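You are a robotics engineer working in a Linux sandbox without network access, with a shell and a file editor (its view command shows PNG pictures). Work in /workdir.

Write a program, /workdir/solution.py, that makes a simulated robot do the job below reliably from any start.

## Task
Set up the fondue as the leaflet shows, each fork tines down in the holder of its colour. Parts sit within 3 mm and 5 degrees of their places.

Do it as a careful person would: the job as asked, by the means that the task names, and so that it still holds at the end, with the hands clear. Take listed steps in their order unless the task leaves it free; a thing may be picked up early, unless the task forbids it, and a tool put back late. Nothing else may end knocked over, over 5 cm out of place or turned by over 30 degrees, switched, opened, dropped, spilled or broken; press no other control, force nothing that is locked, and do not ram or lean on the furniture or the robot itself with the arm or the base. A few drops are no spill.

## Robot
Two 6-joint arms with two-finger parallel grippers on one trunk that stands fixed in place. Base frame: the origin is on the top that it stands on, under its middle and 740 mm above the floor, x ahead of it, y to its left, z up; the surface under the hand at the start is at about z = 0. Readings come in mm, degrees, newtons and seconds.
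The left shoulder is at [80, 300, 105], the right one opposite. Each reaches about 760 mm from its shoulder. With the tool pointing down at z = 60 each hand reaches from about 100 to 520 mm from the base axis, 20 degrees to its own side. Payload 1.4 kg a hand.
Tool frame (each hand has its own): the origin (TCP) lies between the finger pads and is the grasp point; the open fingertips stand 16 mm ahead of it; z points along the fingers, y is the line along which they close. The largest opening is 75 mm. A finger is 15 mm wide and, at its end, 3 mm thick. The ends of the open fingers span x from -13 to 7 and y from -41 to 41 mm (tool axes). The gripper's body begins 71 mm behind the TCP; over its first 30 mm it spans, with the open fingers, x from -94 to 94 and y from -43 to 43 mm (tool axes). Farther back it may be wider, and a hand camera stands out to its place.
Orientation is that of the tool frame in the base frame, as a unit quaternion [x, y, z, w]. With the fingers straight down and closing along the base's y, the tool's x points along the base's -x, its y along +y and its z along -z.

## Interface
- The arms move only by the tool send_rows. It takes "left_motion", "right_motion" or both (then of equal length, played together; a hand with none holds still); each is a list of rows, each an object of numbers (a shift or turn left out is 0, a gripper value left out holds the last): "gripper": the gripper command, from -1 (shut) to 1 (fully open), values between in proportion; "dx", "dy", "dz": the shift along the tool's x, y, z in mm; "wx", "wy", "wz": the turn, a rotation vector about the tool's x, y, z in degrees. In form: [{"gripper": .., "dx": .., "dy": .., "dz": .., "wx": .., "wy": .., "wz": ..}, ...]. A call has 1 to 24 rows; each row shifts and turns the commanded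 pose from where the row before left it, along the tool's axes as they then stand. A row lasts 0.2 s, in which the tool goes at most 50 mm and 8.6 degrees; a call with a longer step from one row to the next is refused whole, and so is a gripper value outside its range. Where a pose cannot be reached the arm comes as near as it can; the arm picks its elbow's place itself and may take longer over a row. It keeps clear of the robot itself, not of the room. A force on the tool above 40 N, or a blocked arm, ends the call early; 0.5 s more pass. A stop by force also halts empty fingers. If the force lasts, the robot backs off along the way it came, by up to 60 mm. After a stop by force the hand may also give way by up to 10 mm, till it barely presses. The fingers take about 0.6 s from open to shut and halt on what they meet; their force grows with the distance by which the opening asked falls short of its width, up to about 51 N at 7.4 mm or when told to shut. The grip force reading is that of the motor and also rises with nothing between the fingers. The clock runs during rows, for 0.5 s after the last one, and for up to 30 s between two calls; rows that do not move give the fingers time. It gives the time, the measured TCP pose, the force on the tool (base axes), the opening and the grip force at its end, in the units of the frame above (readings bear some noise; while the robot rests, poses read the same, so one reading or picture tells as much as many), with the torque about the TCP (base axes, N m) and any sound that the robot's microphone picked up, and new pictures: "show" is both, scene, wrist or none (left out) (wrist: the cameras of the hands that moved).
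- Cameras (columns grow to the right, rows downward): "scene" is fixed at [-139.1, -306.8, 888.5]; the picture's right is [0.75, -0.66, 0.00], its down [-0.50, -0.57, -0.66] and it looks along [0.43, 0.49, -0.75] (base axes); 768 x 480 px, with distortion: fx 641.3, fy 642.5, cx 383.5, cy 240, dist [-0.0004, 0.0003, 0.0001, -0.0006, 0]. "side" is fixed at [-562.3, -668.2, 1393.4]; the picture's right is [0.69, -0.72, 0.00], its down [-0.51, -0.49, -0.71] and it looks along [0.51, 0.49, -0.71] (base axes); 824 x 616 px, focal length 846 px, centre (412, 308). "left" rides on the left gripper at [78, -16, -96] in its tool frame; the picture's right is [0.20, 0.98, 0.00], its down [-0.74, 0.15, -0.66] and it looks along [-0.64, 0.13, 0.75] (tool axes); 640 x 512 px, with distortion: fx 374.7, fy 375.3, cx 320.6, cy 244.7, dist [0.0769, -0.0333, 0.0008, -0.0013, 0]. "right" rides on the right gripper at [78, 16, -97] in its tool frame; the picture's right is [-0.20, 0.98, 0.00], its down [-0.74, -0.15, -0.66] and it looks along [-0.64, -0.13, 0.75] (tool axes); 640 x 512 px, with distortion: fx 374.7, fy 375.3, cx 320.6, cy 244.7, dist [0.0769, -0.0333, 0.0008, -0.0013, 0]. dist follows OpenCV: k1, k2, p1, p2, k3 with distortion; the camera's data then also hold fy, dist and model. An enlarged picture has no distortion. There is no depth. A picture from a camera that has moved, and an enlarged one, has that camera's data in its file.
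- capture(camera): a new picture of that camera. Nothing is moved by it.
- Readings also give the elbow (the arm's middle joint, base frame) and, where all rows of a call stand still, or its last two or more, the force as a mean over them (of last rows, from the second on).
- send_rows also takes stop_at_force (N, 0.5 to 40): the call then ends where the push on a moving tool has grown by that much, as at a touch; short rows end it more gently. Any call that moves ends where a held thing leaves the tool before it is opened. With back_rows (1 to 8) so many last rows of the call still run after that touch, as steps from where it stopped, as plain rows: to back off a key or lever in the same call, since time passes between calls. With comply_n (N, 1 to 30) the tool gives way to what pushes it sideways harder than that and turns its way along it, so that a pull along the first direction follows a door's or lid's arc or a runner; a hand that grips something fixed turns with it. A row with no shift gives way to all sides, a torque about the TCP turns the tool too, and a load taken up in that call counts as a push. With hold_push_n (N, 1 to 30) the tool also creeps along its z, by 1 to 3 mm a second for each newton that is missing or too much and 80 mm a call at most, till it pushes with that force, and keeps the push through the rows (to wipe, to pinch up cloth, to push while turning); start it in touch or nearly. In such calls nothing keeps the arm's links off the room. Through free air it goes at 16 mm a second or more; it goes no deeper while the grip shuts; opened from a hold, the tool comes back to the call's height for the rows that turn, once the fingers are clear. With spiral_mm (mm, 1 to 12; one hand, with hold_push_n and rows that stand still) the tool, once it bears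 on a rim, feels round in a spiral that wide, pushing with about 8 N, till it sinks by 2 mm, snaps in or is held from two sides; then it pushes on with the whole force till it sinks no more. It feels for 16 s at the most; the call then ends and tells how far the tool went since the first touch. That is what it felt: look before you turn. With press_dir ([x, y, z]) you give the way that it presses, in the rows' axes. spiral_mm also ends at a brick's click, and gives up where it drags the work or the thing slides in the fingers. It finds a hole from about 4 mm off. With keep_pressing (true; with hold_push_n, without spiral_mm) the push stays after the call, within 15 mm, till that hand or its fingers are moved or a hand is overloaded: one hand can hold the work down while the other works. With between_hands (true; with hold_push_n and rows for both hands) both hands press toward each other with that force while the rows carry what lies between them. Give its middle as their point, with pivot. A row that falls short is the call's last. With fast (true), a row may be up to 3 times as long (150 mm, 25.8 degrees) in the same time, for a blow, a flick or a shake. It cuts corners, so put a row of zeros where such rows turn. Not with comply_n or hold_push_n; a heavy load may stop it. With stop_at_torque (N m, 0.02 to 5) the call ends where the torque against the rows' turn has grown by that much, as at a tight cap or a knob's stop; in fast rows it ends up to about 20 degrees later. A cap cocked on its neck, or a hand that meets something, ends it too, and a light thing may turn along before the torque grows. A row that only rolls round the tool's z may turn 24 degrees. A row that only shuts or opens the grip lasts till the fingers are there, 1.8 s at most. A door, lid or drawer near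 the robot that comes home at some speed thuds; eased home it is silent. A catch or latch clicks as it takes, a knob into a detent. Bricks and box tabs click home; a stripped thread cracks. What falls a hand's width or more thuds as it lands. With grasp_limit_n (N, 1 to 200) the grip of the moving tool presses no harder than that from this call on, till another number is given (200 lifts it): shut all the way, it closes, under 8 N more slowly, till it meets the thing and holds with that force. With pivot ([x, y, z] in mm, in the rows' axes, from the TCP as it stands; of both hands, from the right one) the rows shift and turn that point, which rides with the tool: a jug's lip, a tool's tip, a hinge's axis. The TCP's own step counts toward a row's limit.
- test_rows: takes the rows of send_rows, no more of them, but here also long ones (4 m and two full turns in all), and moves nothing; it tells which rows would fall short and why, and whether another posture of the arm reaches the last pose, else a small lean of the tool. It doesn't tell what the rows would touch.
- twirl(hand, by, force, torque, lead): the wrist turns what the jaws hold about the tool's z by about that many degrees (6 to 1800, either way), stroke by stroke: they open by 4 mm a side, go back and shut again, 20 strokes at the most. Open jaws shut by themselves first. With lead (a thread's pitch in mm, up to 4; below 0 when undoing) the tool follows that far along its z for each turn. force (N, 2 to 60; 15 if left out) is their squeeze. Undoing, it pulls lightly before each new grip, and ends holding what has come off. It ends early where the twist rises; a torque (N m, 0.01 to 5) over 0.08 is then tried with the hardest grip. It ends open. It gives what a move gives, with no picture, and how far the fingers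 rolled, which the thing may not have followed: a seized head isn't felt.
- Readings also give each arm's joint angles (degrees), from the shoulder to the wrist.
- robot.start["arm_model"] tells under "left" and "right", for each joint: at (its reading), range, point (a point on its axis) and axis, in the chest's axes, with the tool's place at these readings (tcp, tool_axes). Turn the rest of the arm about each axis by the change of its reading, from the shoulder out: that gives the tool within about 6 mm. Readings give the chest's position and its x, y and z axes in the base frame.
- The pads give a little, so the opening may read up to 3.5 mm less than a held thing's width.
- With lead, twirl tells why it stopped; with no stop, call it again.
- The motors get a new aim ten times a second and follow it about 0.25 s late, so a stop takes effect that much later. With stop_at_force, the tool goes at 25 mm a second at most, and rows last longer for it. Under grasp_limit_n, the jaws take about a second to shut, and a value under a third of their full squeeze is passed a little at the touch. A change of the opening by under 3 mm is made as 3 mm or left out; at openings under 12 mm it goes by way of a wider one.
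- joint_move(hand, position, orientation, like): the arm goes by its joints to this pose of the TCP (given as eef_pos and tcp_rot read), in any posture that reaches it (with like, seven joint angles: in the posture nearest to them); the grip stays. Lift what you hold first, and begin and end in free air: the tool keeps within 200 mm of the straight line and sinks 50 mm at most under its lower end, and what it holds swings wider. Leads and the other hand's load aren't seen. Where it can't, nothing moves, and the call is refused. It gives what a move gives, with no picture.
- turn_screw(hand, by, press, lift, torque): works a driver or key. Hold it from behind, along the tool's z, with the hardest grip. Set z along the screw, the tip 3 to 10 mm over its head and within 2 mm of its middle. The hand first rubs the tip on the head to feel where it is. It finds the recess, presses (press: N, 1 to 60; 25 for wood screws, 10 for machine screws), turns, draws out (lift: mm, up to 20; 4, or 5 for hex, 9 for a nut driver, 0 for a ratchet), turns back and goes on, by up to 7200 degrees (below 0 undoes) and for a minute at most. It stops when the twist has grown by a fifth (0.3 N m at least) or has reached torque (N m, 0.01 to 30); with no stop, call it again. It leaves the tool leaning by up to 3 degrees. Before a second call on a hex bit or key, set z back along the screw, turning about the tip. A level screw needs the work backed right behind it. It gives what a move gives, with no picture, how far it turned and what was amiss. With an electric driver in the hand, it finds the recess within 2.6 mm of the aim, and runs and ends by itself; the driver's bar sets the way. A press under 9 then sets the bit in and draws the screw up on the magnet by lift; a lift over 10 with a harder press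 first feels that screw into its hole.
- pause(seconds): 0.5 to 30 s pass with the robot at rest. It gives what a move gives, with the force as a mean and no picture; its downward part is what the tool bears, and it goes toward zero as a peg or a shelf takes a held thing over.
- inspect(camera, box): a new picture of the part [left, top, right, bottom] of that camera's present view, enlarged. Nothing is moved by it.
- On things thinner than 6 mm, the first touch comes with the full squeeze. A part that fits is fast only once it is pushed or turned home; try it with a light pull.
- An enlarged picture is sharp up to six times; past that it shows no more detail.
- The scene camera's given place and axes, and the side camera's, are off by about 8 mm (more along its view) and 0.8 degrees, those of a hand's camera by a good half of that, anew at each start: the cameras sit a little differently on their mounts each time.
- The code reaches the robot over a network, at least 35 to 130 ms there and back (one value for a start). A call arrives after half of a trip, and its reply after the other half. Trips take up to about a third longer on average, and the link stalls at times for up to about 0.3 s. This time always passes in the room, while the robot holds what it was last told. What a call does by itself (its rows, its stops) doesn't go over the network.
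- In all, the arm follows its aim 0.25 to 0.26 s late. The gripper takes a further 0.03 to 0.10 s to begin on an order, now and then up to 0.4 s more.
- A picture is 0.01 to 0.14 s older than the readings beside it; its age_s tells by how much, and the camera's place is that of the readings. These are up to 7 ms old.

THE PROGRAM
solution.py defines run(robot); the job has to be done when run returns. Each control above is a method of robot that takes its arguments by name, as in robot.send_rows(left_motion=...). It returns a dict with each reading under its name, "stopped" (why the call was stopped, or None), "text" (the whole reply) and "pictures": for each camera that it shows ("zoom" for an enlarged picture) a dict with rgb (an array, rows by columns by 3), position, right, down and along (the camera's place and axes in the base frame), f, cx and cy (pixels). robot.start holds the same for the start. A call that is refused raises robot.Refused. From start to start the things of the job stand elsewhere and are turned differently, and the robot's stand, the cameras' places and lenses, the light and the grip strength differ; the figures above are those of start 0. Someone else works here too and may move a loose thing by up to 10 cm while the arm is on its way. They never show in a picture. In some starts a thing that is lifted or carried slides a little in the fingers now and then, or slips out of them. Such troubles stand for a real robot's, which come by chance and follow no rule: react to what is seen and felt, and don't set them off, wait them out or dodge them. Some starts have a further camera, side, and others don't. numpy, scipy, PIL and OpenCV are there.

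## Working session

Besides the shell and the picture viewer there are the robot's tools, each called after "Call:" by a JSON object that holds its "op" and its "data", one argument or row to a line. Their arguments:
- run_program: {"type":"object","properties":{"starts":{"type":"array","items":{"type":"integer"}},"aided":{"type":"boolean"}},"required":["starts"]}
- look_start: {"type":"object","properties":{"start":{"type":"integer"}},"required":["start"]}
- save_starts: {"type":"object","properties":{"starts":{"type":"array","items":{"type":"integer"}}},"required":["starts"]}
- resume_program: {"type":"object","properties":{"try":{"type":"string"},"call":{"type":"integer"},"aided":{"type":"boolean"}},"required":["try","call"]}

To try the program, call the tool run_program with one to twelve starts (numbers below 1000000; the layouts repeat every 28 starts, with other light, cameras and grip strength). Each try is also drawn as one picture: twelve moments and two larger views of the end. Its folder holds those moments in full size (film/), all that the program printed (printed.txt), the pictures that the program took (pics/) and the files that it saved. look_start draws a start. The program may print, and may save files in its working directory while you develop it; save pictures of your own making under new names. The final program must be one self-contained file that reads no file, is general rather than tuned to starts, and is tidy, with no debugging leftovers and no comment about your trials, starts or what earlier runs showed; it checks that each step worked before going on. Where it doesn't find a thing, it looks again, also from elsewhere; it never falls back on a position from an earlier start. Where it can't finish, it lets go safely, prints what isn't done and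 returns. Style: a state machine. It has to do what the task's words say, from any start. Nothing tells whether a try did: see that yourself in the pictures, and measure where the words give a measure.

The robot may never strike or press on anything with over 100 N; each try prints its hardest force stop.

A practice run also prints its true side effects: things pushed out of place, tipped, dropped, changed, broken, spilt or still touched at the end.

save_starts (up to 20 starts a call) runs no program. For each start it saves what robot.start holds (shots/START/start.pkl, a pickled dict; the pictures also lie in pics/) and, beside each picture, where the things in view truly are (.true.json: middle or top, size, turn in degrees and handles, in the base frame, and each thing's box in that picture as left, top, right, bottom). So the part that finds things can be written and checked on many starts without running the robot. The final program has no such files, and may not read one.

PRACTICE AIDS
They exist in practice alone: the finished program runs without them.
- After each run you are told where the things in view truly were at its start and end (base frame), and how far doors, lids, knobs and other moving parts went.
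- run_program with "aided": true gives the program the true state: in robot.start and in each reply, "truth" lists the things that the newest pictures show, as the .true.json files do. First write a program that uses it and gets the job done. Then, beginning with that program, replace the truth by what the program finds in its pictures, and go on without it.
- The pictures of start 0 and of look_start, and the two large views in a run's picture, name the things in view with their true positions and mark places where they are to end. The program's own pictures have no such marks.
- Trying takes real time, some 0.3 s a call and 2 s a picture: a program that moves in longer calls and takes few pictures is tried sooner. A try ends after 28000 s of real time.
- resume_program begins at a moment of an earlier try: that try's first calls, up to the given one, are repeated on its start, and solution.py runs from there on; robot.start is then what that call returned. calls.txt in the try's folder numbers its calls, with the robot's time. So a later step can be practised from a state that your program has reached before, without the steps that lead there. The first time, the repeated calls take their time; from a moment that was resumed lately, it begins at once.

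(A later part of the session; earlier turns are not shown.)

```bash
cd /workdir; cat dev/src/d_see.py dev/src/i_watch.py
```

```text
# ---------------------------------------------------------------- pictures, and fitting shapes to their edges

def camera_pose(picture):
    return tidy(pose(np.c_[picture["right"], picture["down"], picture["along"]], picture["position"]))


def in_sight(points, eye, things):
    """Which points none of these things hides from eye."""
    seen = np.ones(len(points), bool)
    for thing in things:
        T = thing.world
        rays, middle = points[seen] - eye, carry(T, thing.shape.middle) - eye
        share = np.clip(rays @ middle / (rays * rays).sum(1), 0, 1)
        passing = norm(rays * share[:, None] - middle) < thing.shape.radius + 5
        if passing.any():
            passing[passing] = thing.shape.hides(carry(inv(T), rays[passing] + eye), carry(inv(T), eye), thing.grow)
            seen[seen] = ~passing
    return seen


class View(Frame):
    """A picture, taken by a camera's frame among the robot's parts that block its sight."""

    FINEST = 3.0            # pixels for each mm, beyond which enlarging shows more than the shapes hold

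    def __init__(self, picture, camera, blockers):
        super().__init__(parent=camera)
        eye = self.world[:3, 3]
        self.blockers = [b for b in blockers if b.shape.distance(carry(inv(b.world), [eye]))[0] > 5]
        self.rgb = picture["rgb"]
        self.f = np.array([picture["f"], picture.get("fy", picture["f"])])
        self.centre = np.array([picture["cx"], picture["cy"]]) - 0.5
        self.dist = picture.get("dist", np.zeros(5))
        self.size = np.array(self.rgb.shape[1::-1])

    def glare(self):
        """Where the picture is blown out, so that no edge can show."""
        return cv2.erode(cv2.blur(self.rgb, (3, 3)).min(2), np.ones((5, 5))) > 245

    @property
    def dazzled(self):
        return self.glare.mean() > 0.15

    def levels(self):
        levels = [cv2.GaussianBlur(np.sqrt(self.rgb.astype(np.float32) + 4) * 16, (0, 0), 0.7)]
        for _ in range(3):
            levels.append(cv2.pyrDown(levels[-1]))
        return levels

    def narrow(self, points):
        """Narrows the view to the part that shows these points, if that is small enough to be worth it, and gives that part."""
        pixels, depth = self.project(points[self.sees(points)])
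        if len(pixels) < 5:
            return None
        fineness = self.f[0] / np.median(depth)
        share = max(*(np.ptp(pixels, axis=0) + 24 * fineness) / self.size, fineness / self.FINEST, 1 / 6)
        if share > 0.75:
            return None
        corner = ((pixels.min(0) + pixels.max(0) - share * self.size) / 2).clip(0, (1 - share) * self.size)
        self.f, self.centre = self.f / share, (self.centre - corner) / share
        return np.r_[corner, corner + share * self.size].astype(int).tolist()

    def project(self, points):
        """Pixels and depths of points in the room."""
        local = carry(inv(self.world), points)
        depth = local[..., 2]
        a, b = (np.clip(local[..., i] / np.maximum(depth, 1), -1.2, 1.2) for i in (0, 1))
        k1, k2, p1, p2, _ = self.dist
        r = a * a + b * b
        gain = 1 + k1 * r + k2 * r * r
        bent = np.stack([a * gain + 2 * p1 * a * b + p2 * (r + 2 * a * a), b * gain + 2 * p2 * a * b + p1 * (r + 2 * b * b)], -1)
        return bent * self.f + self.centre, depth

    def sees(self, points, things=()):
        """Which points lie in the picture, hidden neither by the robot nor by these things."""
        pixels, depth = self.project(points)
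        seen = (depth > 20) & (pixels > 3).all(-1) & (pixels < self.size - 4).all(-1)
        seen[seen] = in_sight(points[seen], self.world[:3, 3], [*self.blockers, *things])
        return seen

    def shows(self, thing, others):
        """The share of a thing's edges that lies in the picture with nothing else before it."""
        points = thing.shape.edges(carry(inv(thing.world), self.world[:3, 3]), 4)[0]
        return self.sees(carry(thing.world, points), others).mean()

    def sample(self, pixels, level=0):
        flat = (pixels.reshape(-1, pixels.shape[-2], 2) / 2 ** level).astype(np.float32)
        values = cv2.remap(self.levels[level], flat, None, cv2.INTER_LINEAR, borderMode=cv2.BORDER_REPLICATE)
        return values.reshape(*pixels.shape[:-1], 3)

    def colours(self, points, things=()):
        """The colours of those of the points that can be seen."""
        points = points[self.sees(points, things)]
        return self.sample(self.project(points)[0][None])[0] if len(points) else np.zeros((0, 3))


class Trace:
    """The visible edge points of a thing in a view."""

    POINT_SHARE = 0.2       # neighbouring edge points err alike, so each counts for only so much
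    BLUR = 0.8              # pixels by which a point may lie off its edge
    STRETCH_ERROR = 0.2     # mm and pixels by which a stretch of edge may be off as a whole

    def __init__(self, view, thing, others, spacing=6):
        T, eye = thing.world, view.world[:3, 3]
        scale = norm(carry(T, thing.shape.middle) - eye) / view.f[0]
        points, tangents, stretches = thing.shape.edges(carry(inv(T), eye), max(spacing * scale, 1.0))
        points, tangents = carry(T, points), tangents @ T[:3, :3].T
        broadside = norm(np.cross(unit(points - eye), tangents))        # the share of its length that an edge shows
        keep = view.sees(points, others) & (broadside > 0.173)
        self.view, self.points, self.stretches, self.broadside = view, points[keep], stretches[keep], broadside[keep]
        self.blur = np.hypot(self.BLUR, thing.shape.blur / scale)
        self.pixels, self.depths = view.project(self.points)
        self.along = unit(view.project(self.points + 0.1 * tangents[keep])[0] - self.pixels)
        self.normal = self.along[:, ::-1] * (1, -1)
        pull = ((view.project(self.points + 0.1 * np.eye(3)[:, None])[0] - self.pixels) * self.normal).sum(2).T / 0.1
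        self.slopes = np.c_[pull, np.cross(self.points - T[:3, 3], pull) * RAD]     # pixels for each mm and degree

    def search(self, reach, count=5):
        """Offsets and strengths of the clearest picture edges within reach across each point."""
        level = int(np.clip(np.ceil(np.log2(reach / 20)), 0, 3))
        step = 2 ** level
        across = np.arange(-int(reach / step) - 2, int(reach / step) + 3) * step
        along = np.array([-2.5, -1.25, 0, 1.25, 2.5]) * min(step, 2)
        spots = (self.pixels[:, None, None] + along[:, None, None] * self.along[:, None, None]
                 + across[:, None] * self.normal[:, None, None])
        values = self.view.sample(spots, level)
        rise = norm(((values[:, :, 2:] - values[:, :, :-2]) / 2).mean(1))
        sideways = norm(values[:, -1, 1:-1] - values[:, 0, 1:-1]) / (along[-1] - along[0]) * step
        left, mid, right = rise[:, :-2], rise[:, 1:-1], rise[:, 2:]
        peak = (mid > left) & (mid >= right) & (sideways[:, 1:-1] < 0.7 * mid)
        offset = across[2:-2] + step * 0.5 * (right - left) / np.maximum(2 * mid - left - right, 1e-6)
        above = np.maximum(mid - np.clip(2.2 * np.percentile(rise, 25), 1.0, 4.0), 0)
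        strength = peak * above / (above + 4)
        best = np.argsort(-strength, 1)[:, :count]
        return np.take_along_axis(offset, best, 1), np.take_along_axis(strength, best, 1), step

    def evidence(self, weights, pulls):
        """The information about the thing's pose, and the pull on it, from those of its points."""
        J, members = self.slopes, self.stretches == np.unique(self.stretches)[:, None]
        slack = members @ (1 + (self.view.f[0] / self.depths) ** 2) / members.sum(1) * self.STRETCH_ERROR ** 2
        sums = members @ (J * weights[:, None])
        absorbed = sums.T / (members @ weights + 1 / slack)
        return (J.T * weights) @ J - absorbed @ sums, pulls @ J - absorbed @ (members @ pulls)

    def promise(self):
        """The information that a picture may be expected to give."""
        weights = np.full(len(self.points), 0.6 * self.POINT_SHARE / self.blur ** 2)
        return self.evidence(weights, 0 * weights)[0]


class Fit:
    """The step (with a prior covariance, sought over spread) that lays a thing's edges on those in a view."""

    STRAY = 0.08            # the weight of the chance that a point has no edge in the picture

    def __init__(self, view, thing, others, prior, spread=None, starts=24):
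        self.view, self.thing, self.others = view, thing, others
        self.firmness, self.information = np.linalg.inv(prior + 1e-6 * np.eye(6)), np.zeros((6, 6))
        self.step, self.gain, self.count = np.zeros(6), 0.0, 0
        self.keyed = 0.0                    # how many more than by chance match, of those that would move if the thing spun
        self.share = self.proven = 0.0      # the share of the edge points that match: of those clear of glare, and of all
        spread = prior if spread is None else np.linalg.inv(self.firmness + np.diag(np.power(spread, -2.0)))
        for _ in range(6):
            reach = self.improve(spread, starts)
            if reach <= 5:
                break
            spread, starts = spread / 9 + (reach > 12) * self.cov * 8 / 9, max(1, starts // 3)
        if reach:
            self.improve(self.cov, 1)

    @property
    def cov(self):
        return np.linalg.inv(self.firmness + self.information)

    @property
    def placed(self):
        return Frame(changed(self.thing.world, self.step), shape=self.thing.shape)

    def improve(self, spread, starts):
        placed = self.placed
        trace = Trace(self.view, placed, [placed, *self.others])
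        legible = ~self.view.glare[tuple(np.rint(trace.pixels).astype(int).T[::-1])]
        self.count = legible.sum()
        if self.count < 8:
            self.share = self.proven = 0.0
            return 0
        J = trace.slopes
        reach = np.clip(2.5 * np.percentile(np.sqrt(((J @ spread) * J).sum(1)), 80), 4, 150)
        offsets, strengths, fine = trace.search(reach)
        steps = np.random.default_rng(0).normal(size=(starts, 6)) @ np.linalg.cholesky(spread + 1e-9 * np.eye(6)).T
        steps[0] = 0
        squares = (J[:, :, None] * J[:, None, :]).reshape(len(J), -1)
        for width in np.r_[np.geomspace(max(reach / 4, fine), trace.blur * fine, 8), [trace.blur * fine] * 3]:
            miss = (offsets - (steps @ J.T)[:, :, None]) / width
            match = strengths * np.exp(-0.5 * np.minimum(miss * miss, 60))
            total = match.sum(2) + self.STRAY
            weight = trace.POINT_SHARE * match / total[:, :, None] / width ** 2
            information = (weight.sum(2) @ squares).reshape(starts, 6, 6)
            pull = (weight * offsets).sum(2) @ J - self.firmness @ self.step
            steps = np.linalg.solve(information + self.firmness, pull[:, :, None])[:, :, 0]
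        moved = steps + self.step
        gain = trace.POINT_SHARE * np.log(total / self.STRAY).sum(1) - 0.5 * ((moved @ self.firmness) * moved).sum(1)
        best = gain.argmax()
        matched = total[best] > 2 * self.STRAY
        self.gain, self.share, self.proven = gain[best], matched[legible].mean(), matched.mean()
        telling = legible & (np.abs(J[:, 3:] @ placed.T[:3, 2]) * trace.depths > 0.02 * self.view.f[0])
        self.keyed = (matched - 0.35) @ (telling * trace.broadside)
        self.information, pull = trace.evidence(weight[best].sum(1), (weight[best] * offsets).sum(1))
        self.step = change(self.thing.world, changed(placed.world, self.cov @ (pull - self.firmness @ self.step)))
        return reach
# ---------------------------------------------------------------- keeping the belief up to date with the hands' cameras

class Watch(Room):
    EXPECTED, SOUGHT = 0.62, 0.75               # the share of its edges that a thing has to show, where it is expected and elsewhere
    ABSENT = 0.5                                # the share below which it is not there
    NUDGE = np.array([2.5, 2.5, 1, 1, 1, 2])    # how far a thing may have been pushed and still be followed

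    def __init__(self, robot):
        super().__init__(robot)
        self.holder_votes = np.zeros((len(HOLDERS), len(COLOURS)))

    def surroundings(self, thing):
        """Points on a thing, and where they would be with it in its seat if that is near."""
        foot, points = thing.world[:3, 3], carry(thing.world, thing.shape.surface)
        way = carry(thing.support.world, thing.offset) - foot if thing.offset else np.zeros(3)
        return np.vstack([points, points + way]) if norm(way) < 100 else points

    def view(self, arm, blockers, focus=None):
        """A new picture from a hand's camera, enlarged round a thing if one is given."""
        arm.calm()
        blockers = [part for each in blockers for part in each.parts()]
        part = View(arm.lens, arm.camera, blockers).narrow(self.surroundings(focus)) if focus else None
        return View(arm.picture(part), arm.camera, blockers)

    def sight_fingers(self, arm):
        """Finds how the hand's camera sits against its fingers."""
        for gap in (FULL_GAP, 40, 10):
            arm.rest(3, gap)
            view = self.view(arm, [])
            tips = Frame(parent=arm.tool, shape=fingers(arm.gap))
            fit = Fit(view, tips, [], self.belief.doubt(tips, view), starts=60)
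            if fit.share < self.SOUGHT:
                return False
            self.belief.learn(fit)
        return True

    def look(self, arm, focus=None):
        """Takes in a new picture from a hand's camera; tells of each thing that it should show whether it does."""
        view = self.view(arm, self.arms, focus)
        table = self.table_colour(view)
        things = sorted(self.standing(), key=lambda thing: -len(Trace(view, thing, self.standing()).points))
        present = [thing for thing in things if not thing.missing]
        seen = {thing: self.follow(view, table, thing) for thing in things}
        if lost := [thing for thing in present if thing.missing]:
            arm.distrust(min(0.15 * len(lost) ** 2, 1))
            seen |= {thing: self.follow(view, table, thing) for thing in lost}
        if not focus:
            seen |= {thing: True for thing in self.things if thing.missing and self.find(view, table, thing)}
            arm.dazzled = view.dazzled
        if not (focus or view.dazzled):
            if seen.get(self.slate):
                self.read_holders(view, table)
                for thing in self.standing([self.slate]):
                    thing.missing |= thing.parent is None and self.inside_slate(thing)
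            self.note_bare_table(view)
        return collections.defaultdict(lambda: None, seen)

    def follow(self, view, table, thing):
        """Fits a thing where it is expected, or notes that it is missing there; gives None if the view leaves that open."""
        others, prior = self.standing([thing]), self.belief.doubt(thing, view)
        fit = Fit(view, thing, others, prior)
        loose, vague = thing.parent is None, np.trace(prior[:3, :3]) > 8 ** 2
        if ROUND < thing.period < 360 and fit.count >= 100 and fit.keyed <= 0 and not thing.placed:
            fit = self.respun(view, thing, fit)
        if fit.count >= 50 and fit.share < self.SOUGHT and not vague:
            nudged = Fit(view, thing, others, prior + np.diag(self.NUDGE ** 2))
            if nudged.share > max(self.SOUGHT, fit.share + 0.15):
                fit = nudged
                self.belief.loosen(thing.slots, self.NUDGE)
        if vague:
            seen = fit.count >= 35 and fit.share > self.SOUGHT and (isinstance(thing.parent, Tool) or looks_right(view, table, fit))
        else:
            seen = fit.count >= 20 and fit.share > self.EXPECTED
        if seen:
            self.belief.learn(fit)
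            thing.missing = False
            return True
        absent = fit.share < self.ABSENT or vague and loose and not view.dazzled
        if absent and loose and not thing.missing and fit.count >= 30 and view.shows(thing, others) > 0.7:
            thing.missing = True
        return False if absent and fit.count >= 40 else None

    def respun(self, view, thing, fit):
        """This fit, or a new one once the thing is believed turned about its own axis, if the edges that tell its turn ask for that."""
        prior = self.belief.doubt(thing, view) + np.diag([0, 0, 0, 0, 0, (ROUND / 2) ** 2])
        spun = [Frame(thing.world @ rz(spin), shape=thing.shape) for spin in range(0, thing.period, ROUND)]
        rival = max((Fit(view, each, fit.others, prior) for each in spun), key=lambda each: each.keyed)
        if rival.share < self.SOUGHT or rival.keyed < 5:
            return fit
        axis = np.r_[0, 0, 0, thing.T[:3, 2]] * ROUND / 2
        thing.T, rival.thing = thing.T @ inv(thing.world) @ rival.thing.T, thing
        self.belief.loosen(thing.slots, np.outer(axis, axis))
        return rival

    def inside_slate(self, thing):
        return not self.slate.missing and self.nearest(carry(thing.world, thing.shape.surface), [self.slate]).min() < -3

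    def find(self, view, table, thing):
        """Searches a whole view for a thing."""
        others = [other for other in self.standing([thing]) if other.parent is not thing and not other.missing]
        fits = []
        falls = [(up(level) @ thing.on_table, thing.FALLEN) for level in (0, SLATE_TOP + 3) if thing.fallen]
        for lying, doubt in [(lying, thing.FOUND) for lying in thing.lying] + falls:
            def fitted(T):
                probe = Frame(T, shape=thing.shape)
                return Fit(view, probe, others, self.belief.doubt(probe, view) + np.diag(np.square(doubt)), (4, 4, 6, 4, 4, 6))

            for T in likely_poses(view, table, thing, lying, others):
                fits.append(fitted(T))
                if fits[-1].share > 0.5 and ROUND < thing.period < 180:
                    fits += [fitted(T @ rz(spin)) for spin in range(ROUND, thing.period, ROUND)]
            fits = [fit for fit in fits if fit.proven > self.SOUGHT and (fit.count > 150 or view.shows(fit.placed, others) > 0.8)
                    and looks_right(view, table, fit) and thing.suits_ground(view, table, fit) and not self.inside_slate(fit.placed)]
            if fits:
                fit = max(fits, key=lambda each: each.gain)
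                thing.T, thing.known, thing.missing, fit.thing = fit.thing.T, True, False, thing
                self.belief.loosen(thing.slots, doubt, 0)
                self.belief.learn(fit)
                return True
        return False

    def read_holders(self, view, table):
        for votes, (x, y) in zip(self.holder_votes, HOLDERS):
            values = view.colours(carry(self.slate.world, circle(8, HOLDER_TOP + 0.5) + (x, y, 0)), self.standing())
            votes += [has_colour(values, table, colour).sum() for colour in COLOURS]
        order = max(itertools.permutations(range(len(HOLDERS))), key=lambda each: self.holder_votes[each, range(len(COLOURS))].sum())
        if (self.holder_votes[order, range(len(COLOURS))] > 0.6 * self.holder_votes.sum(1)[list(order)] + 4).sum() >= len(COLOURS) - 1:
            for fork, holder in zip(self.forks, order):
                fork.offset = (*HOLDERS[holder], HOLDER_FLOOR)

    def table_colour(self, view, sure=False):
        """The table's colour in a view: where it is known to be bare, else beside the things, else (unless sure) anywhere."""
        beside = ndimage.binary_dilation(self.under.reshape(TABLE_SIZE), iterations=2).ravel() & ~self.under
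        for spots in (self.bare, beside) if sure else (self.bare, beside, TABLE[:, 0] < 560):
            values = view.colours(TABLE[spots], self.standing())
            if len(values) >= 20:
                return np.median(values[values.sum(1) >= np.percentile(values.sum(1), 20)], 0)
        return None if sure else np.median(view.levels[3], (0, 1))

    def note_bare_table(self, view):
        self.claim([thing for thing in self.standing() if thing.parent is None])
        table = self.table_colour(view, True)
        shown = np.all([view.sees(TABLE + step, self.standing()) for step in circle(16, 0, 4)], 0)
        shown &= unit(view.world[:3, 3] - TABLE)[:, 2] > 0.6
        if shown.any() and table is not None:
            values = view.sample(view.project(TABLE[shown, None] + np.column_stack(grid(*[np.arange(-10, 11, 2.5)] * 2, [0])))[0], 1)
            bare = ~shown
            bare[shown] = (np.ptp(values.mean(2), axis=1) < 0.08 * table.mean()) & has_colour(values, table, "table").all(1)
            bare = ndimage.binary_opening(bare.reshape(TABLE_SIZE), np.ones((3, 3))).ravel()
            self.bare_votes = np.clip(self.bare_votes + shown * np.where(bare, 1, -0.6), -3, 3)
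            self.claim([])

    def look_from(self, arm, q, focus=None):
        self.go(arm, q)
        if not arm.held and arm.gap > 15:
            arm.rest(3, 10)
        return self.look(arm, focus)

    def explore(self, wanted, most):
        """Looks at the table from one place after another, as long as wanted(spots) gives weights for spots on it."""
        spots = TABLE[(TABLE % (2 * TABLE_STEP) == 0).all(1)]
        fresh, eyes_tried = np.exp(-(norm((spots - (400, 180, 0)) / (290, 480, 1)) ** 4)), []

        def liking(eyes):
            return np.prod([1 - 0.7 * np.exp(-(norm(eyes - eye) / 120) ** 2) for eye in eyes_tried], 0)

        while len(eyes_tried) < most and (weights := fresh * wanted(spots)).any():
            (q, _), arm = max(((self.vantage(arm, spots, weights, liking), arm) for arm in self.arms), key=lambda each: each[0][1])
            if q is None:
                break
            self.park(self.other(arm))
            self.look_from(arm, q)
            eyes_tried.append(arm.camera.world[:3, 3])
            fresh[framed(arm.camera.world, spots, 600)] *= 0.2

    def look_for(self, things):
        """Looks for those of these things that are missing, first near where they were; tells whether all are found."""
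        def wanted(spots):
            return sum(0.1 + 10 * np.exp(-(norm(spots - carry(thing.world, thing.shape.middle)) / 130) ** 2) if thing.known else 1
                       for thing in things if thing.missing)

        self.explore(wanted, 14)
        return not any(thing.missing for thing in things)

    def look_for_room(self):
        """Looks at the unmapped ground that both arms reach."""
        def wanted(spots):
            return (KDTree(TABLE[self.bare | self.under]).query(spots)[0] > 0) * np.exp(-(norm(spots - (330, 0, 0)) / 250) ** 2)

        self.explore(wanted, 3)

    @staticmethod
    def spread(thing, doubt):
        """By how many mm a thing's foot or top may be off, mainly sideways or by its turn, given the doubt about its pose."""
        ends = [np.diag([1, 1, 0.6]) @ lever(UP * height)[:3] for height in (0, thing.shape.high[2])]
        ends += [np.diag([0, 0, 0, 0, 0, 0.6])] * (min(thing.period, thing.support.period) > ROUND)
        return np.sqrt(max(np.linalg.eigvalsh(end @ doubt @ end.T).max() for end in ends))

    def vagueness(self, thing):
        return self.spread(thing, self.belief.doubt(thing, thing.support))

    def vagueness_after(self, arm, camera, thing, blockers):
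        """The vagueness that an enlarged picture from this pose of a hand's camera would leave."""
        view = View(arm.lens, Frame(camera), blockers + [Frame(camera @ inv(arm.camera.T), shape=fingers(10))])
        view.narrow(self.surroundings(thing))
        own, base = np.zeros((6, 6)), np.diag([0.3, 0.3, 0.3, 10, 10, 10])
        for each in {thing, thing.support, self.slate}:
            trace, shift = Trace(view, each, self.standing()), lever(each.world[:3, 3] - thing.world[:3, 3])
            (own if each is thing else base)[:] += (len(trace.points) > 30) * shift.T @ trace.promise() @ shift
        firmness = np.linalg.inv(self.belief.doubt(thing, thing.support) + 1e-6 * np.eye(6))
        return self.spread(thing, np.linalg.inv(firmness + own - own @ np.linalg.solve(own + base, own)))

    def best_outlook(self, arm, thing, eyes_tried):
        """The cost and the joint angles of the most telling look at a thing against its support."""
        q, cameras = self.outlooks(arm, np.tile(self.surroundings(thing).mean(0), (5000, 1)), (200, 600), 78)
        eyes, blockers, options = cameras[:, :3, 3], self.other(arm).parts(), [(np.inf, None)]
        repeats = sum(np.exp(-(norm(eyes - eye) / 100) ** 2) for eye in eyes_tried)
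        costs = self.effort(arm, q) + norm(eyes - thing.world[:3, 3]) / 2000 + repeats
        for batch in np.array_split(np.arange(len(q)), len(q) // 40 + 1) if len(q) else ():
            options += [(max(self.vagueness_after(arm, cameras[i], thing, blockers), 0.6 * thing.sure) * (1 + costs[i]), q[i])
                        for i in batch[self.roomy(arm, q[batch])]]
            if len(options) > 60:
                break
        return min(options, key=lambda option: option[0])

    def study(self, thing, arms, sure):
        """Looks at a thing from the most telling places till its pose is that sure; gives the arm that saw it last, if any."""
        witness, eyes_tried = None, []
        while arms and len(eyes_tried) < 3 and self.vagueness(thing) > sure:
            (_, q), arm = min(((self.best_outlook(arm, thing, eyes_tried), arm) for arm in arms), key=lambda each: each[0][0])
            if q is None:
                break
            seen = self.look_from(arm, q, thing)[thing]
            if seen is False:
                self.belief.loosen(thing.slots, self.NUDGE)
            witness = arm if seen else None
            eyes_tried.append(arm.camera.world[:3, 3])
        return witness
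```

```bash
cd /workdir; sed -n '825,965p' runs/031_start438/calls.txt | cut -c1-170; cat dev/mont.py
```

```text
825 1103.7 s send_rows
826 1108.8 s send_rows
827 1109.9 s pause
828 1109.9 s capture
829 1114.2 s send_rows
830 1115.2 s pause
831 1115.3 s capture
832 1122.8 s send_rows
833 1123.6 s send_rows
834 1127.9 s send_rows
835 1128.9 s pause
836 1129.0 s capture
837 1135.2 s send_rows
838 1140.8 s send_rows
839 1142.1 s send_rows
840 1143.2 s pause
841 1143.3 s capture
842 1150.7 s send_rows
843 1151.7 s send_rows
844 1152.7 s pause
845 1152.8 s capture
846 1159.5 s send_rows
847 1160.9 s send_rows
848 1164.5 s send_rows
849 1165.5 s pause
850 1165.6 s capture
851 1167.0 s send_rows
852 1167.8 s send_rows
853 1168.6 s send_rows
854 1169.4 s send_rows
855 1170.4 s pause
856 1170.5 s capture
857 1171.9 s send_rows
858 1172.7 s send_rows
859 1173.8 s pause
860 1173.8 s capture
861 1175.0 s send_rows
862 1175.8 s send_rows
863 1176.6 s send_rows
864 1178.2 s send_rows
865 1179.6 s send_rows
866 1180.6 s send_rows
867 1182.0 s send_rows
868 1183.0 s send_rows
869 1184.4 s send_rows
870 1185.2 s send_rows
871 1186.3 s pause
872 1186.4 s capture
873 1188.2 s send_rows
874 1189.0 s send_rows
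875 1189.8 s send_rows
876 1190.8 s pause
877 1190.9 s capture
878 1192.2 s send_rows
879 1193.2 s pause
880 1193.3 s capture
881 1194.2 s send_rows
882 1195.0 s send_rows
883 1195.8 s send_rows
884 1196.6 s send_rows
885 1198.2 s send_rows
886 1199.8 s send_rows
887 1200.8 s send_rows
888 1202.2 s send_rows
889 1203.1 s send_rows
890 1204.7 s send_rows
891 1205.9 s send_rows
892 1207.0 s pause
893 1207.0 s capture
894 1209.2 s send_rows
895 1210.6 s send_rows
896 1211.6 s send_rows
897 1217.4 s send_rows
898 1218.8 s send_rows
899 1219.8 s pause
900 1219.9 s capture
901 1223.1 s send_rows
902 1224.1 s pause
903 1224.2 s capture
904 1230.8 s send_rows
905 1233.6 s send_rows
906 1238.6 s send_rows
907 1239.7 s pause
908 1239.7 s capture
909 1243.3 s send_rows
910 1244.3 s pause
911 1244.4 s capture
912 1247.6 s send_rows
913 1248.7 s pause
914 1248.8 s capture
915 1254.2 s send_rows
916 1257.1 s send_rows
917 1258.1 s pause
918 1258.2 s capture
919 1262.0 s send_rows
920 1264.8 s send_rows
921 1265.9 s pause
922 1266.0 s capture
923 1270.1 s send_rows
924 1275.5 s send_rows
925 1276.7 s send_rows
926 1277.8 s pause
927 1277.9 s capture
928 1280.8 s send_rows
929 1281.9 s pause
930 1281.9 s capture
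931 1286.4 s send_rows
932 1287.5 s pause
933 1287.6 s capture
934 1294.2 s send_rows
935 1295.5 s send_rows
936 1296.6 s pause
937 1296.7 s capture
938 1303.0 s send_rows
939 1305.9 s send_rows
940 1311.3 s send_rows
941 1312.3 s send_rows
942 1313.4 s pause
943 1313.5 s capture
944 1320.2 s send_rows
945 1325.6 s send_rows
946 1327.3 s send_rows
947 1328.4 s pause
948 1328.5 s capture
949 1335.5 s send_rows
950 1338.7 s send_rows
951 1339.7 s pause
952 1339.8 s capture
953 1341.1 s send_rows
954 1342.3 s send_rows
955 1348.1 s send_rows
956 1353.6 s send_rows
957 1354.4 s send_rows
958 1355.5 s pause
959 1355.5 s capture
960 1356.9 s send_rows
961 1357.9 s send_rows
962 1359.2 s send_rows
963 1360.3 s pause
964 1360.4 s capture
965 1361.7 s send_rows
import sys,glob,numpy as np,cv2
def mont(ims,out,cols=3,scale=1.0,labels=None):
    ims=[cv2.resize(i,None,fx=scale,fy=scale,interpolation=cv2.INTER_AREA) if scale!=1 else i.copy() for i in ims]
    h=max(i.shape[0] for i in ims);w=max(i.shape[1] for i in ims)
    rows=(len(ims)+cols-1)//cols
    M=np.zeros((rows*h,cols*w,3),np.uint8)
    for k,i in enumerate(ims):
        i=np.ascontiguousarray(i)
        if labels: cv2.putText(i,str(labels[k]),(3,14),0,.5,(255,255,0),1)
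        M[k//cols*h:k//cols*h+i.shape[0],k%cols*w:k%cols*w+i.shape[1]]=i
    cv2.imwrite('/workdir/view/'+out+'.png',M[...,::-1])
def last(): return sorted(glob.glob('/workdir/runs/*'))[-1]
```

```bash
cd /workdir; ls runs/031_start438/pics/*.png | xargs -n1 basename | sort -n | tr '\n' ' ' | tail -c 1500; echo; wc -l runs/031_start438/calls.txt; cat dev/src/f_arm.py
```

```text
_zoom.png 433_zoom.png 434_left.png 442_zoom.png 443_left.png 448_zoom.png 449_left.png 455_right.png 459_right.png 465_right.png 473_right.png 479_right.png 484_left.png 490_left.png 496_left.png 506_zoom.png 507_left.png 513_left.png 519_zoom.png 523_zoom.png 528_zoom.png 529_left.png 544_zoom.png 545_left.png 551_zoom.png 552_left.png 556_zoom.png 562_right.png 566_right.png 569_right.png 582_right.png 587_left.png 593_left.png 600_left.png 606_left.png 612_left.png 616_zoom.png 621_zoom.png 622_left.png 637_zoom.png 638_left.png 643_zoom.png 644_left.png 651_right.png 657_right.png 663_right.png 671_right.png 676_right.png 680_left.png 687_left.png 693_left.png 701_zoom.png 702_left.png 708_left.png 713_zoom.png 718_zoom.png 719_left.png 726_zoom.png 727_left.png 742_zoom.png 743_left.png 748_zoom.png 749_left.png 754_right.png 760_right.png 764_right.png 773_right.png 779_right.png 784_right.png 791_right.png 798_right.png 805_right.png 820_right.png 825_right.png 832_right.png 839_right.png 854_right.png 859_right.png 865_zoom.png 870_zoom.png 875_zoom.png 881_left.png 885_right.png 889_right.png 894_left.png 899_right.png 903_right.png 908_left.png 914_left.png 919_left.png 931_left.png 936_left.png 939_left.png 952_left.png 959_left.png 962_left.png 968_right.png 971_right.png 974_right.png 978_left.png 982_right.png 987_left.png 990_left.png 993_left.png 997_left.png 1004_right.png 1009_right.png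 1013_right.png 1020_left.png 1025_left.png 1030_left.png 1035_left.png 
976 runs/031_start438/calls.txt
# ---------------------------------------------------------------- the arms

UPPER_ARM, FOREARM, FOREARM_BEND, WRIST_LINK, HAND_LENGTH, HAND_OFFSET = 264.0, 245.0, 60.0, 74.0, 166.6, 44.0
LOWEST, HIGHEST = np.array([-140, -88, 29, -88, -88, -118]), np.array([140, 118, 175, 88, 88, 118])
JOINT_AXES = (2, 1, 1, 1, 0, 2)
LINK_WEIGHTS = ((0, (0, 0, 0)), (14, (0, 0, 132)), (10, (-55, 0, 122)), (4.7, (0, 0, 50)), (4, (0, 0, 40)), (8, (4, 0, 72)))
FULL_GAP = 75.0


def link_poses(q):
    """Poses of the six links and of the tool against the arm's foot."""
    q, T, poses = np.asarray(q), np.eye(4), []
    steps = (0, 0, 0), (20, 0, 0), (0, 0, UPPER_ARM), (-FOREARM_BEND, 0, FOREARM), (0, 0, WRIST_LINK), (0, 0, 0)
    for i, (step, axis) in enumerate(zip(steps, JOINT_AXES)):
        T = T @ at(*step) @ about(axis, q[..., i])
        poses.append(T)
    return [*poses, T @ at(HAND_OFFSET, 0, HAND_LENGTH)]


def joint_angles(T):
    """The joint angles for tool poses against the arm's foot; the elbow's is 0 where they are out of reach."""
    wrist = (T @ at(-HAND_OFFSET, 0, -HAND_LENGTH))[..., :3, 3]
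    swing = bearing(wrist)
    R = rz(-swing) @ T
    yaw = -np.arcsin(np.clip(R[..., 1, 2], -1, 1)) / RAD
    pitch = wrap(np.arctan2(R[..., 0, 2], R[..., 2, 2]) / RAD - 150) + 150
    roll = bearing((rx(-yaw) @ ry(-pitch) @ R)[..., 0])
    out = norm(wrist[..., :2]) - 20 - WRIST_LINK * np.sin(pitch * RAD)
    rise = wrist[..., 2] - WRIST_LINK * np.cos(pitch * RAD)
    forearm = np.hypot(FOREARM, FOREARM_BEND)
    fold = (out ** 2 + rise ** 2 - UPPER_ARM ** 2 - forearm ** 2) / (2 * UPPER_ARM * forearm)
    bend = np.arccos(np.clip(fold, -1, 1))
    shoulder = (np.arctan2(out, rise) - np.arctan2(forearm * np.sin(bend), UPPER_ARM + forearm * np.cos(bend))) / RAD
    elbow = (bend + np.arctan2(FOREARM_BEND, FOREARM)) / RAD * (np.abs(fold) < 0.98)
    return np.stack([swing, shoulder, elbow, pitch - shoulder - elbow, yaw, roll], -1)


class Tool(Frame):
    """Where a hand truly is. Each joint differs from its reading by an offset, a bend under load, backlash and play."""

    OFFSET, BEND, LASH, PLAY, LOAD = (slice(i, min(i + 6, 25)) for i in range(0, 25, 6))
    PLAY_SIGMAS = np.array([0.06, 0.05, 0.05, 0.08, 0.08, 0.08])
    SIGMAS = np.r_[1.2, 1.2, 1.5, 2.2, 2.2, 2.2, 0, 0.04, 0.05, 0.25, 0.6, 0, [0.04] * 6, PLAY_SIGMAS, 0]

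    def __init__(self, foot, read):
        super().__init__(parent=foot)
        self.values = np.zeros(25)
        self.values[self.BEND], self.values[self.LASH] = (0, 0.03, 0.04, 0.4, 1.2, 0), (-0.11, -0.01, 0, -0.02, -0.07, -0.03)
        self.read, self.heading, self.load_place = read, np.zeros(6), np.zeros(3)
        self.correct(0)

    def torques(self, q):
        """Gravity's torques on the joints (N m): from the arm itself, and from each newton of a load."""
        poses = link_poses(q)
        origins, axes = (np.array([T[:3, k] for T, k in zip(poses, columns)]) for columns in ([3] * 6, JOINT_AXES))
        places = np.array([carry(T, place) for T, (_, place) in zip(poses, LINK_WEIGHTS)] + [carry(poses[6], self.load_place)])
        each = (np.cross(places[:, None] - origins, -UP) * axes).sum(2) / 1000
        return np.array([weight for weight, _ in LINK_WEIGHTS]) @ np.tril(each[:6]), each[6]

    def errors(self, q):
        own, load = self.torques(q)
        v = self.values
        return v[self.OFFSET] + v[self.BEND] * (own + v[self.LOAD] * load) + v[self.LASH] * self.heading + v[self.PLAY]

    def correct(self, step):
        self.values += step
        self.q = self.read + self.errors(self.read)
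        self.poses = link_poses(self.q)
        self.T = self.poses[6]

    def slopes(self):
        J = np.array([np.r_[np.cross(T[:3, k], self.T[:3, 3] - T[:3, 3]) * RAD, T[:3, k]] for T, k in zip(self.poses, JOINT_AXES)]).T
        own, load = self.torques(self.read)
        return np.c_[J, J * (own + self.values[self.LOAD] * load), J * self.heading, J, J @ (self.values[self.BEND] * load)]

    def follow(self, read, belief):
        moved, self.read = read - self.read, read
        self.heading = np.clip(self.heading + moved / 0.1, -1, 1)
        keep = np.exp(-np.sqrt(norm(moved) / 10))
        self.values[self.PLAY] *= keep
        belief.loosen(self.slots[self.PLAY], self.PLAY_SIGMAS * np.sqrt(1 - keep ** 2), keep)
        self.correct(0)

    def bear(self, weight, place, belief):
        self.values[self.LOAD], self.load_place = weight, place
        belief.loosen(self.slots[self.LOAD], [weight / 2], 0)
        self.correct(0)


def row(step):
    return dict(zip(("dx", "dy", "dz", "wx", "wy", "wz"), np.r_[step[:3, 3], turn_of(step[:3, :3])].tolist()))


class Stopped(Exception):
    """A move has ended short of its goal."""


class Arm:
    GIVE = np.array([0, 0.28, 0.28, 7, 7, 7])           # degrees by which the motors give way for each N m of a load
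    STICK = np.array([0.5, 0.5, 0.7, 1.1, 1.1, 1.1])    # degrees by which friction may hold the joints off their command
    MOST_TRIM = np.array([10, 10, 10, 3, 3, 3])
    MOST_LAG = 40                                       # mm by which the tool may stay behind its command

    def __init__(self, robot, belief, name, team):
        self.robot, self.belief, self.name, self.team = robot, belief, name, team
        self.side = 1 if name == "left" else -1
        self.drawn_foot = at(60, 300 * self.side, 104.8)
        self.foot = belief.add(Frame(self.drawn_foot), (2, 2, 4, 0.7, 0.9, 0.2))
        self.command = self.read_pose(robot.start)
        self.tool = belief.add(Tool(self.foot, joint_angles(inv(self.drawn_foot) @ self.command)), Tool.SIGMAS)
        self.lens = robot.start["pictures"][name]
        self.camera = belief.add(Frame(inv(self.command) @ camera_pose(self.lens), self.tool), (4, 3, 5.5, 0.35, 0.35, 0.35))
        self.body = PALM, camera_housing(self.side)
        self.body_skin = np.vstack([shape.skin(3, 0.2) for shape in self.body])
        self.held, self.grip, self.weight, self.trim = None, None, 0.0, np.zeros(6)
        self.stirred = self.dazzled = False
        self.note(robot.start)

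    def read_pose(self, reply):
        return pose(Rotation.from_quat(reply[self.name + "_tcp_rot"]).as_matrix(), reply[self.name + "_eef_pos"])

    def note(self, reply):
        self.tool.follow(joint_angles(inv(self.drawn_foot) @ self.read_pose(reply)), self.belief)
        self.gap, self.push = reply[self.name + "_finger_gap"], reply[self.name + "_force"][2]

    def calm(self):
        """Lets the arms come to rest."""
        if any(arm.stirred for arm in self.team):
            reply = self.robot.pause(seconds=0.5)
            for arm in self.team:
                arm.note(reply)
                arm.stirred = False

    def picture(self, part=None):
        if part:
            return self.robot.inspect(camera=self.name, box=part)["pictures"]["zoom"]
        return self.robot.capture(camera=self.name)["pictures"][self.name]

    def distrust(self, share):
        """Opens the calibration to correction again, by a share of the first doubt about it."""
        self.belief.loosen(self.tool.slots[Tool.OFFSET], share * Tool.SIGMAS[Tool.OFFSET])

    def parts(self, q=None, gap=None):
        """The fingers, the hand's body and the links, as they stand now or at other joint angles."""
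        poses = self.tool.poses if q is None else link_poses(q)
        return [Frame(poses[6], self.foot, fingers(round(gap or self.gap, 1)), 1.0),
                *[Frame(poses[6], self.foot, shape, 2.0) for shape in self.body],
                *[Frame(T, self.foot, shape, berth=20) for T, shape in zip(poses, LINKS)]]

    def angles(self, poses):
        return joint_angles(inv(self.foot.world) @ poses)

    def leeway(self, q):
        """Degrees to the nearest joint limit."""
        read = q - self.tool.errors(self.tool.read)
        return np.minimum(read - LOWEST, HIGHEST - read).min(-1)

    def bear(self, thing):
        """Reckons from now on with the weight of this thing in the hand, or with none."""
        self.weight = thing.weight if thing else 0.0
        self.tool.bear(self.weight, carry(thing.T, thing.shape.middle) if thing else np.zeros(3), self.belief)

    def sag(self, read):
        return self.GIVE * self.weight * self.tool.torques(read)[1]

    def commanded(self):
        return joint_angles(inv(self.drawn_foot) @ self.command)

    def rebase(self):
        """The robot may shift its command unasked; in free air it can't lie far from where the arm has come to rest."""
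        lag = self.tool.read - self.sag(self.tool.read) - self.commanded()
        self.command = self.drawn_foot @ link_poses(self.commanded() + lag - lag.clip(-self.STICK, self.STICK))[6]

    def send(self, path, gap=None, **options):
        """Moves through these true joint angles, one row each."""
        if self.leeway(np.array(path)).min() < -10:
            raise Stopped(f"the way leaves the {self.name} arm's reach")
        reads = [q - self.tool.errors(q - self.tool.errors(q)) for q in path]
        self.play(self.drawn_foot @ link_poses([read - self.sag(read) for read in reads])[6], gap, **options)

    def play(self, commands, gap=None, **options):
        grip = {} if gap is None else {"gripper": float(np.clip(2 * gap / FULL_GAP - 1, -1, 1))}
        for first in range(0, len(commands), 24):
            batch = commands[first:first + 24]
            rows = [row(inv(a) @ b) | grip for a, b in chain([self.command, *batch])]
            reply = self.robot.send_rows(**{self.name + "_motion": rows}, **options)
            self.command, self.stirred = batch[-1], True
            for arm in self.team:
                arm.note(reply)
            if reply["stopped"]:
                self.command, self.trim = self.read_pose(reply), np.zeros(6)
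                raise Stopped(reply["stopped"])
            if norm(link_poses(self.aimed())[6][:3, 3] - self.tool.T[:3, 3]) > self.MOST_LAG:
                self.rebase()
                raise Stopped(f"the {self.name} arm does not follow")

    def rest(self, rows, gap=None):
        self.play([self.command] * rows, gap)

    def aimed(self):
        """The true joint angles that the present command asks for."""
        read = self.commanded() + self.sag(self.commanded())
        return read + self.tool.errors(read)

    def swing(self, stops, speed=1.0, gap=None, **options):
        """Moves the joints evenly to each of these true angles in turn, easing in and out."""
        path, start = [], self.aimed()
        for stop in stops:
            for count in itertools.count(1):
                shares = np.arange(count + 1) / count
                leg = start + np.outer(0.3 * shares + 0.35 * (1 - np.cos(np.pi * shares)), stop - start)
                T = link_poses(leg)[6]
                steps = inv(T[:-1]) @ T[1:]
                if norm(steps[:, :3, 3]).max() < 44 * speed and norm(turn_of(steps[:, :3, :3])).max() < 8 * speed:
                    break
            path, start = [*path, *leg[1:]], stop
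        self.trim = np.zeros(6)
        self.send(path, gap, **options)
        self.rebase()

    def slide(self, goal, pace=6.0, **options):
        """Moves the tool straight to a true pose, by so many mm in each row."""
        start = self.foot.world @ link_poses(self.aimed())[6]
        way = change(start, changed(goal, self.trim))
        count = int(max(norm(way[:3]) / pace, norm(way[3:]) / min(pace / 2, 6))) + 1
        self.send(self.angles(np.array([changed(start, way * (i + 1) / count) for i in range(count)])), **options)

    def draw_off(self, shift):
        """Moves the tool straight into free air."""
        self.slide(at(*shift) @ self.tool.world)
        self.rebase()

    def approach(self, goal, point, gains=0.7, **options):
        """Slides to a true pose, trims the next command by what a point that rides with the tool falls short, and gives that."""
        self.slide(goal, **options)
        error = change(self.tool.world @ at(*point), goal @ at(*point))
        step = lever(-goal[:3, :3] @ point) @ (error * gains * (1, 1, 1, 0.7, 0.7, 0.7))
        self.trim = np.clip(self.trim + step, -self.MOST_TRIM, self.MOST_TRIM)
        return error

    def bring(self, goal, gains=0.7, **options):
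        """Approaches the pose in which the held thing is at a goal."""
        return self.approach(goal @ inv(self.held.T), self.held.T[:3, 3], gains, **options)

    def settle(self, goal, point, within, tries=4, most_push=np.inf, **options):
        """Approaches a pose till the point is within so many mm of its place, or the tool is pushed up by over so many N."""
        for _ in range(tries):
            trim, error = self.trim, self.approach(goal, point, **options)
            if self.push > most_push or norm(error[:3]) < within and norm(error[3:]) < 0.5 + within:
                self.trim = trim
                break
```

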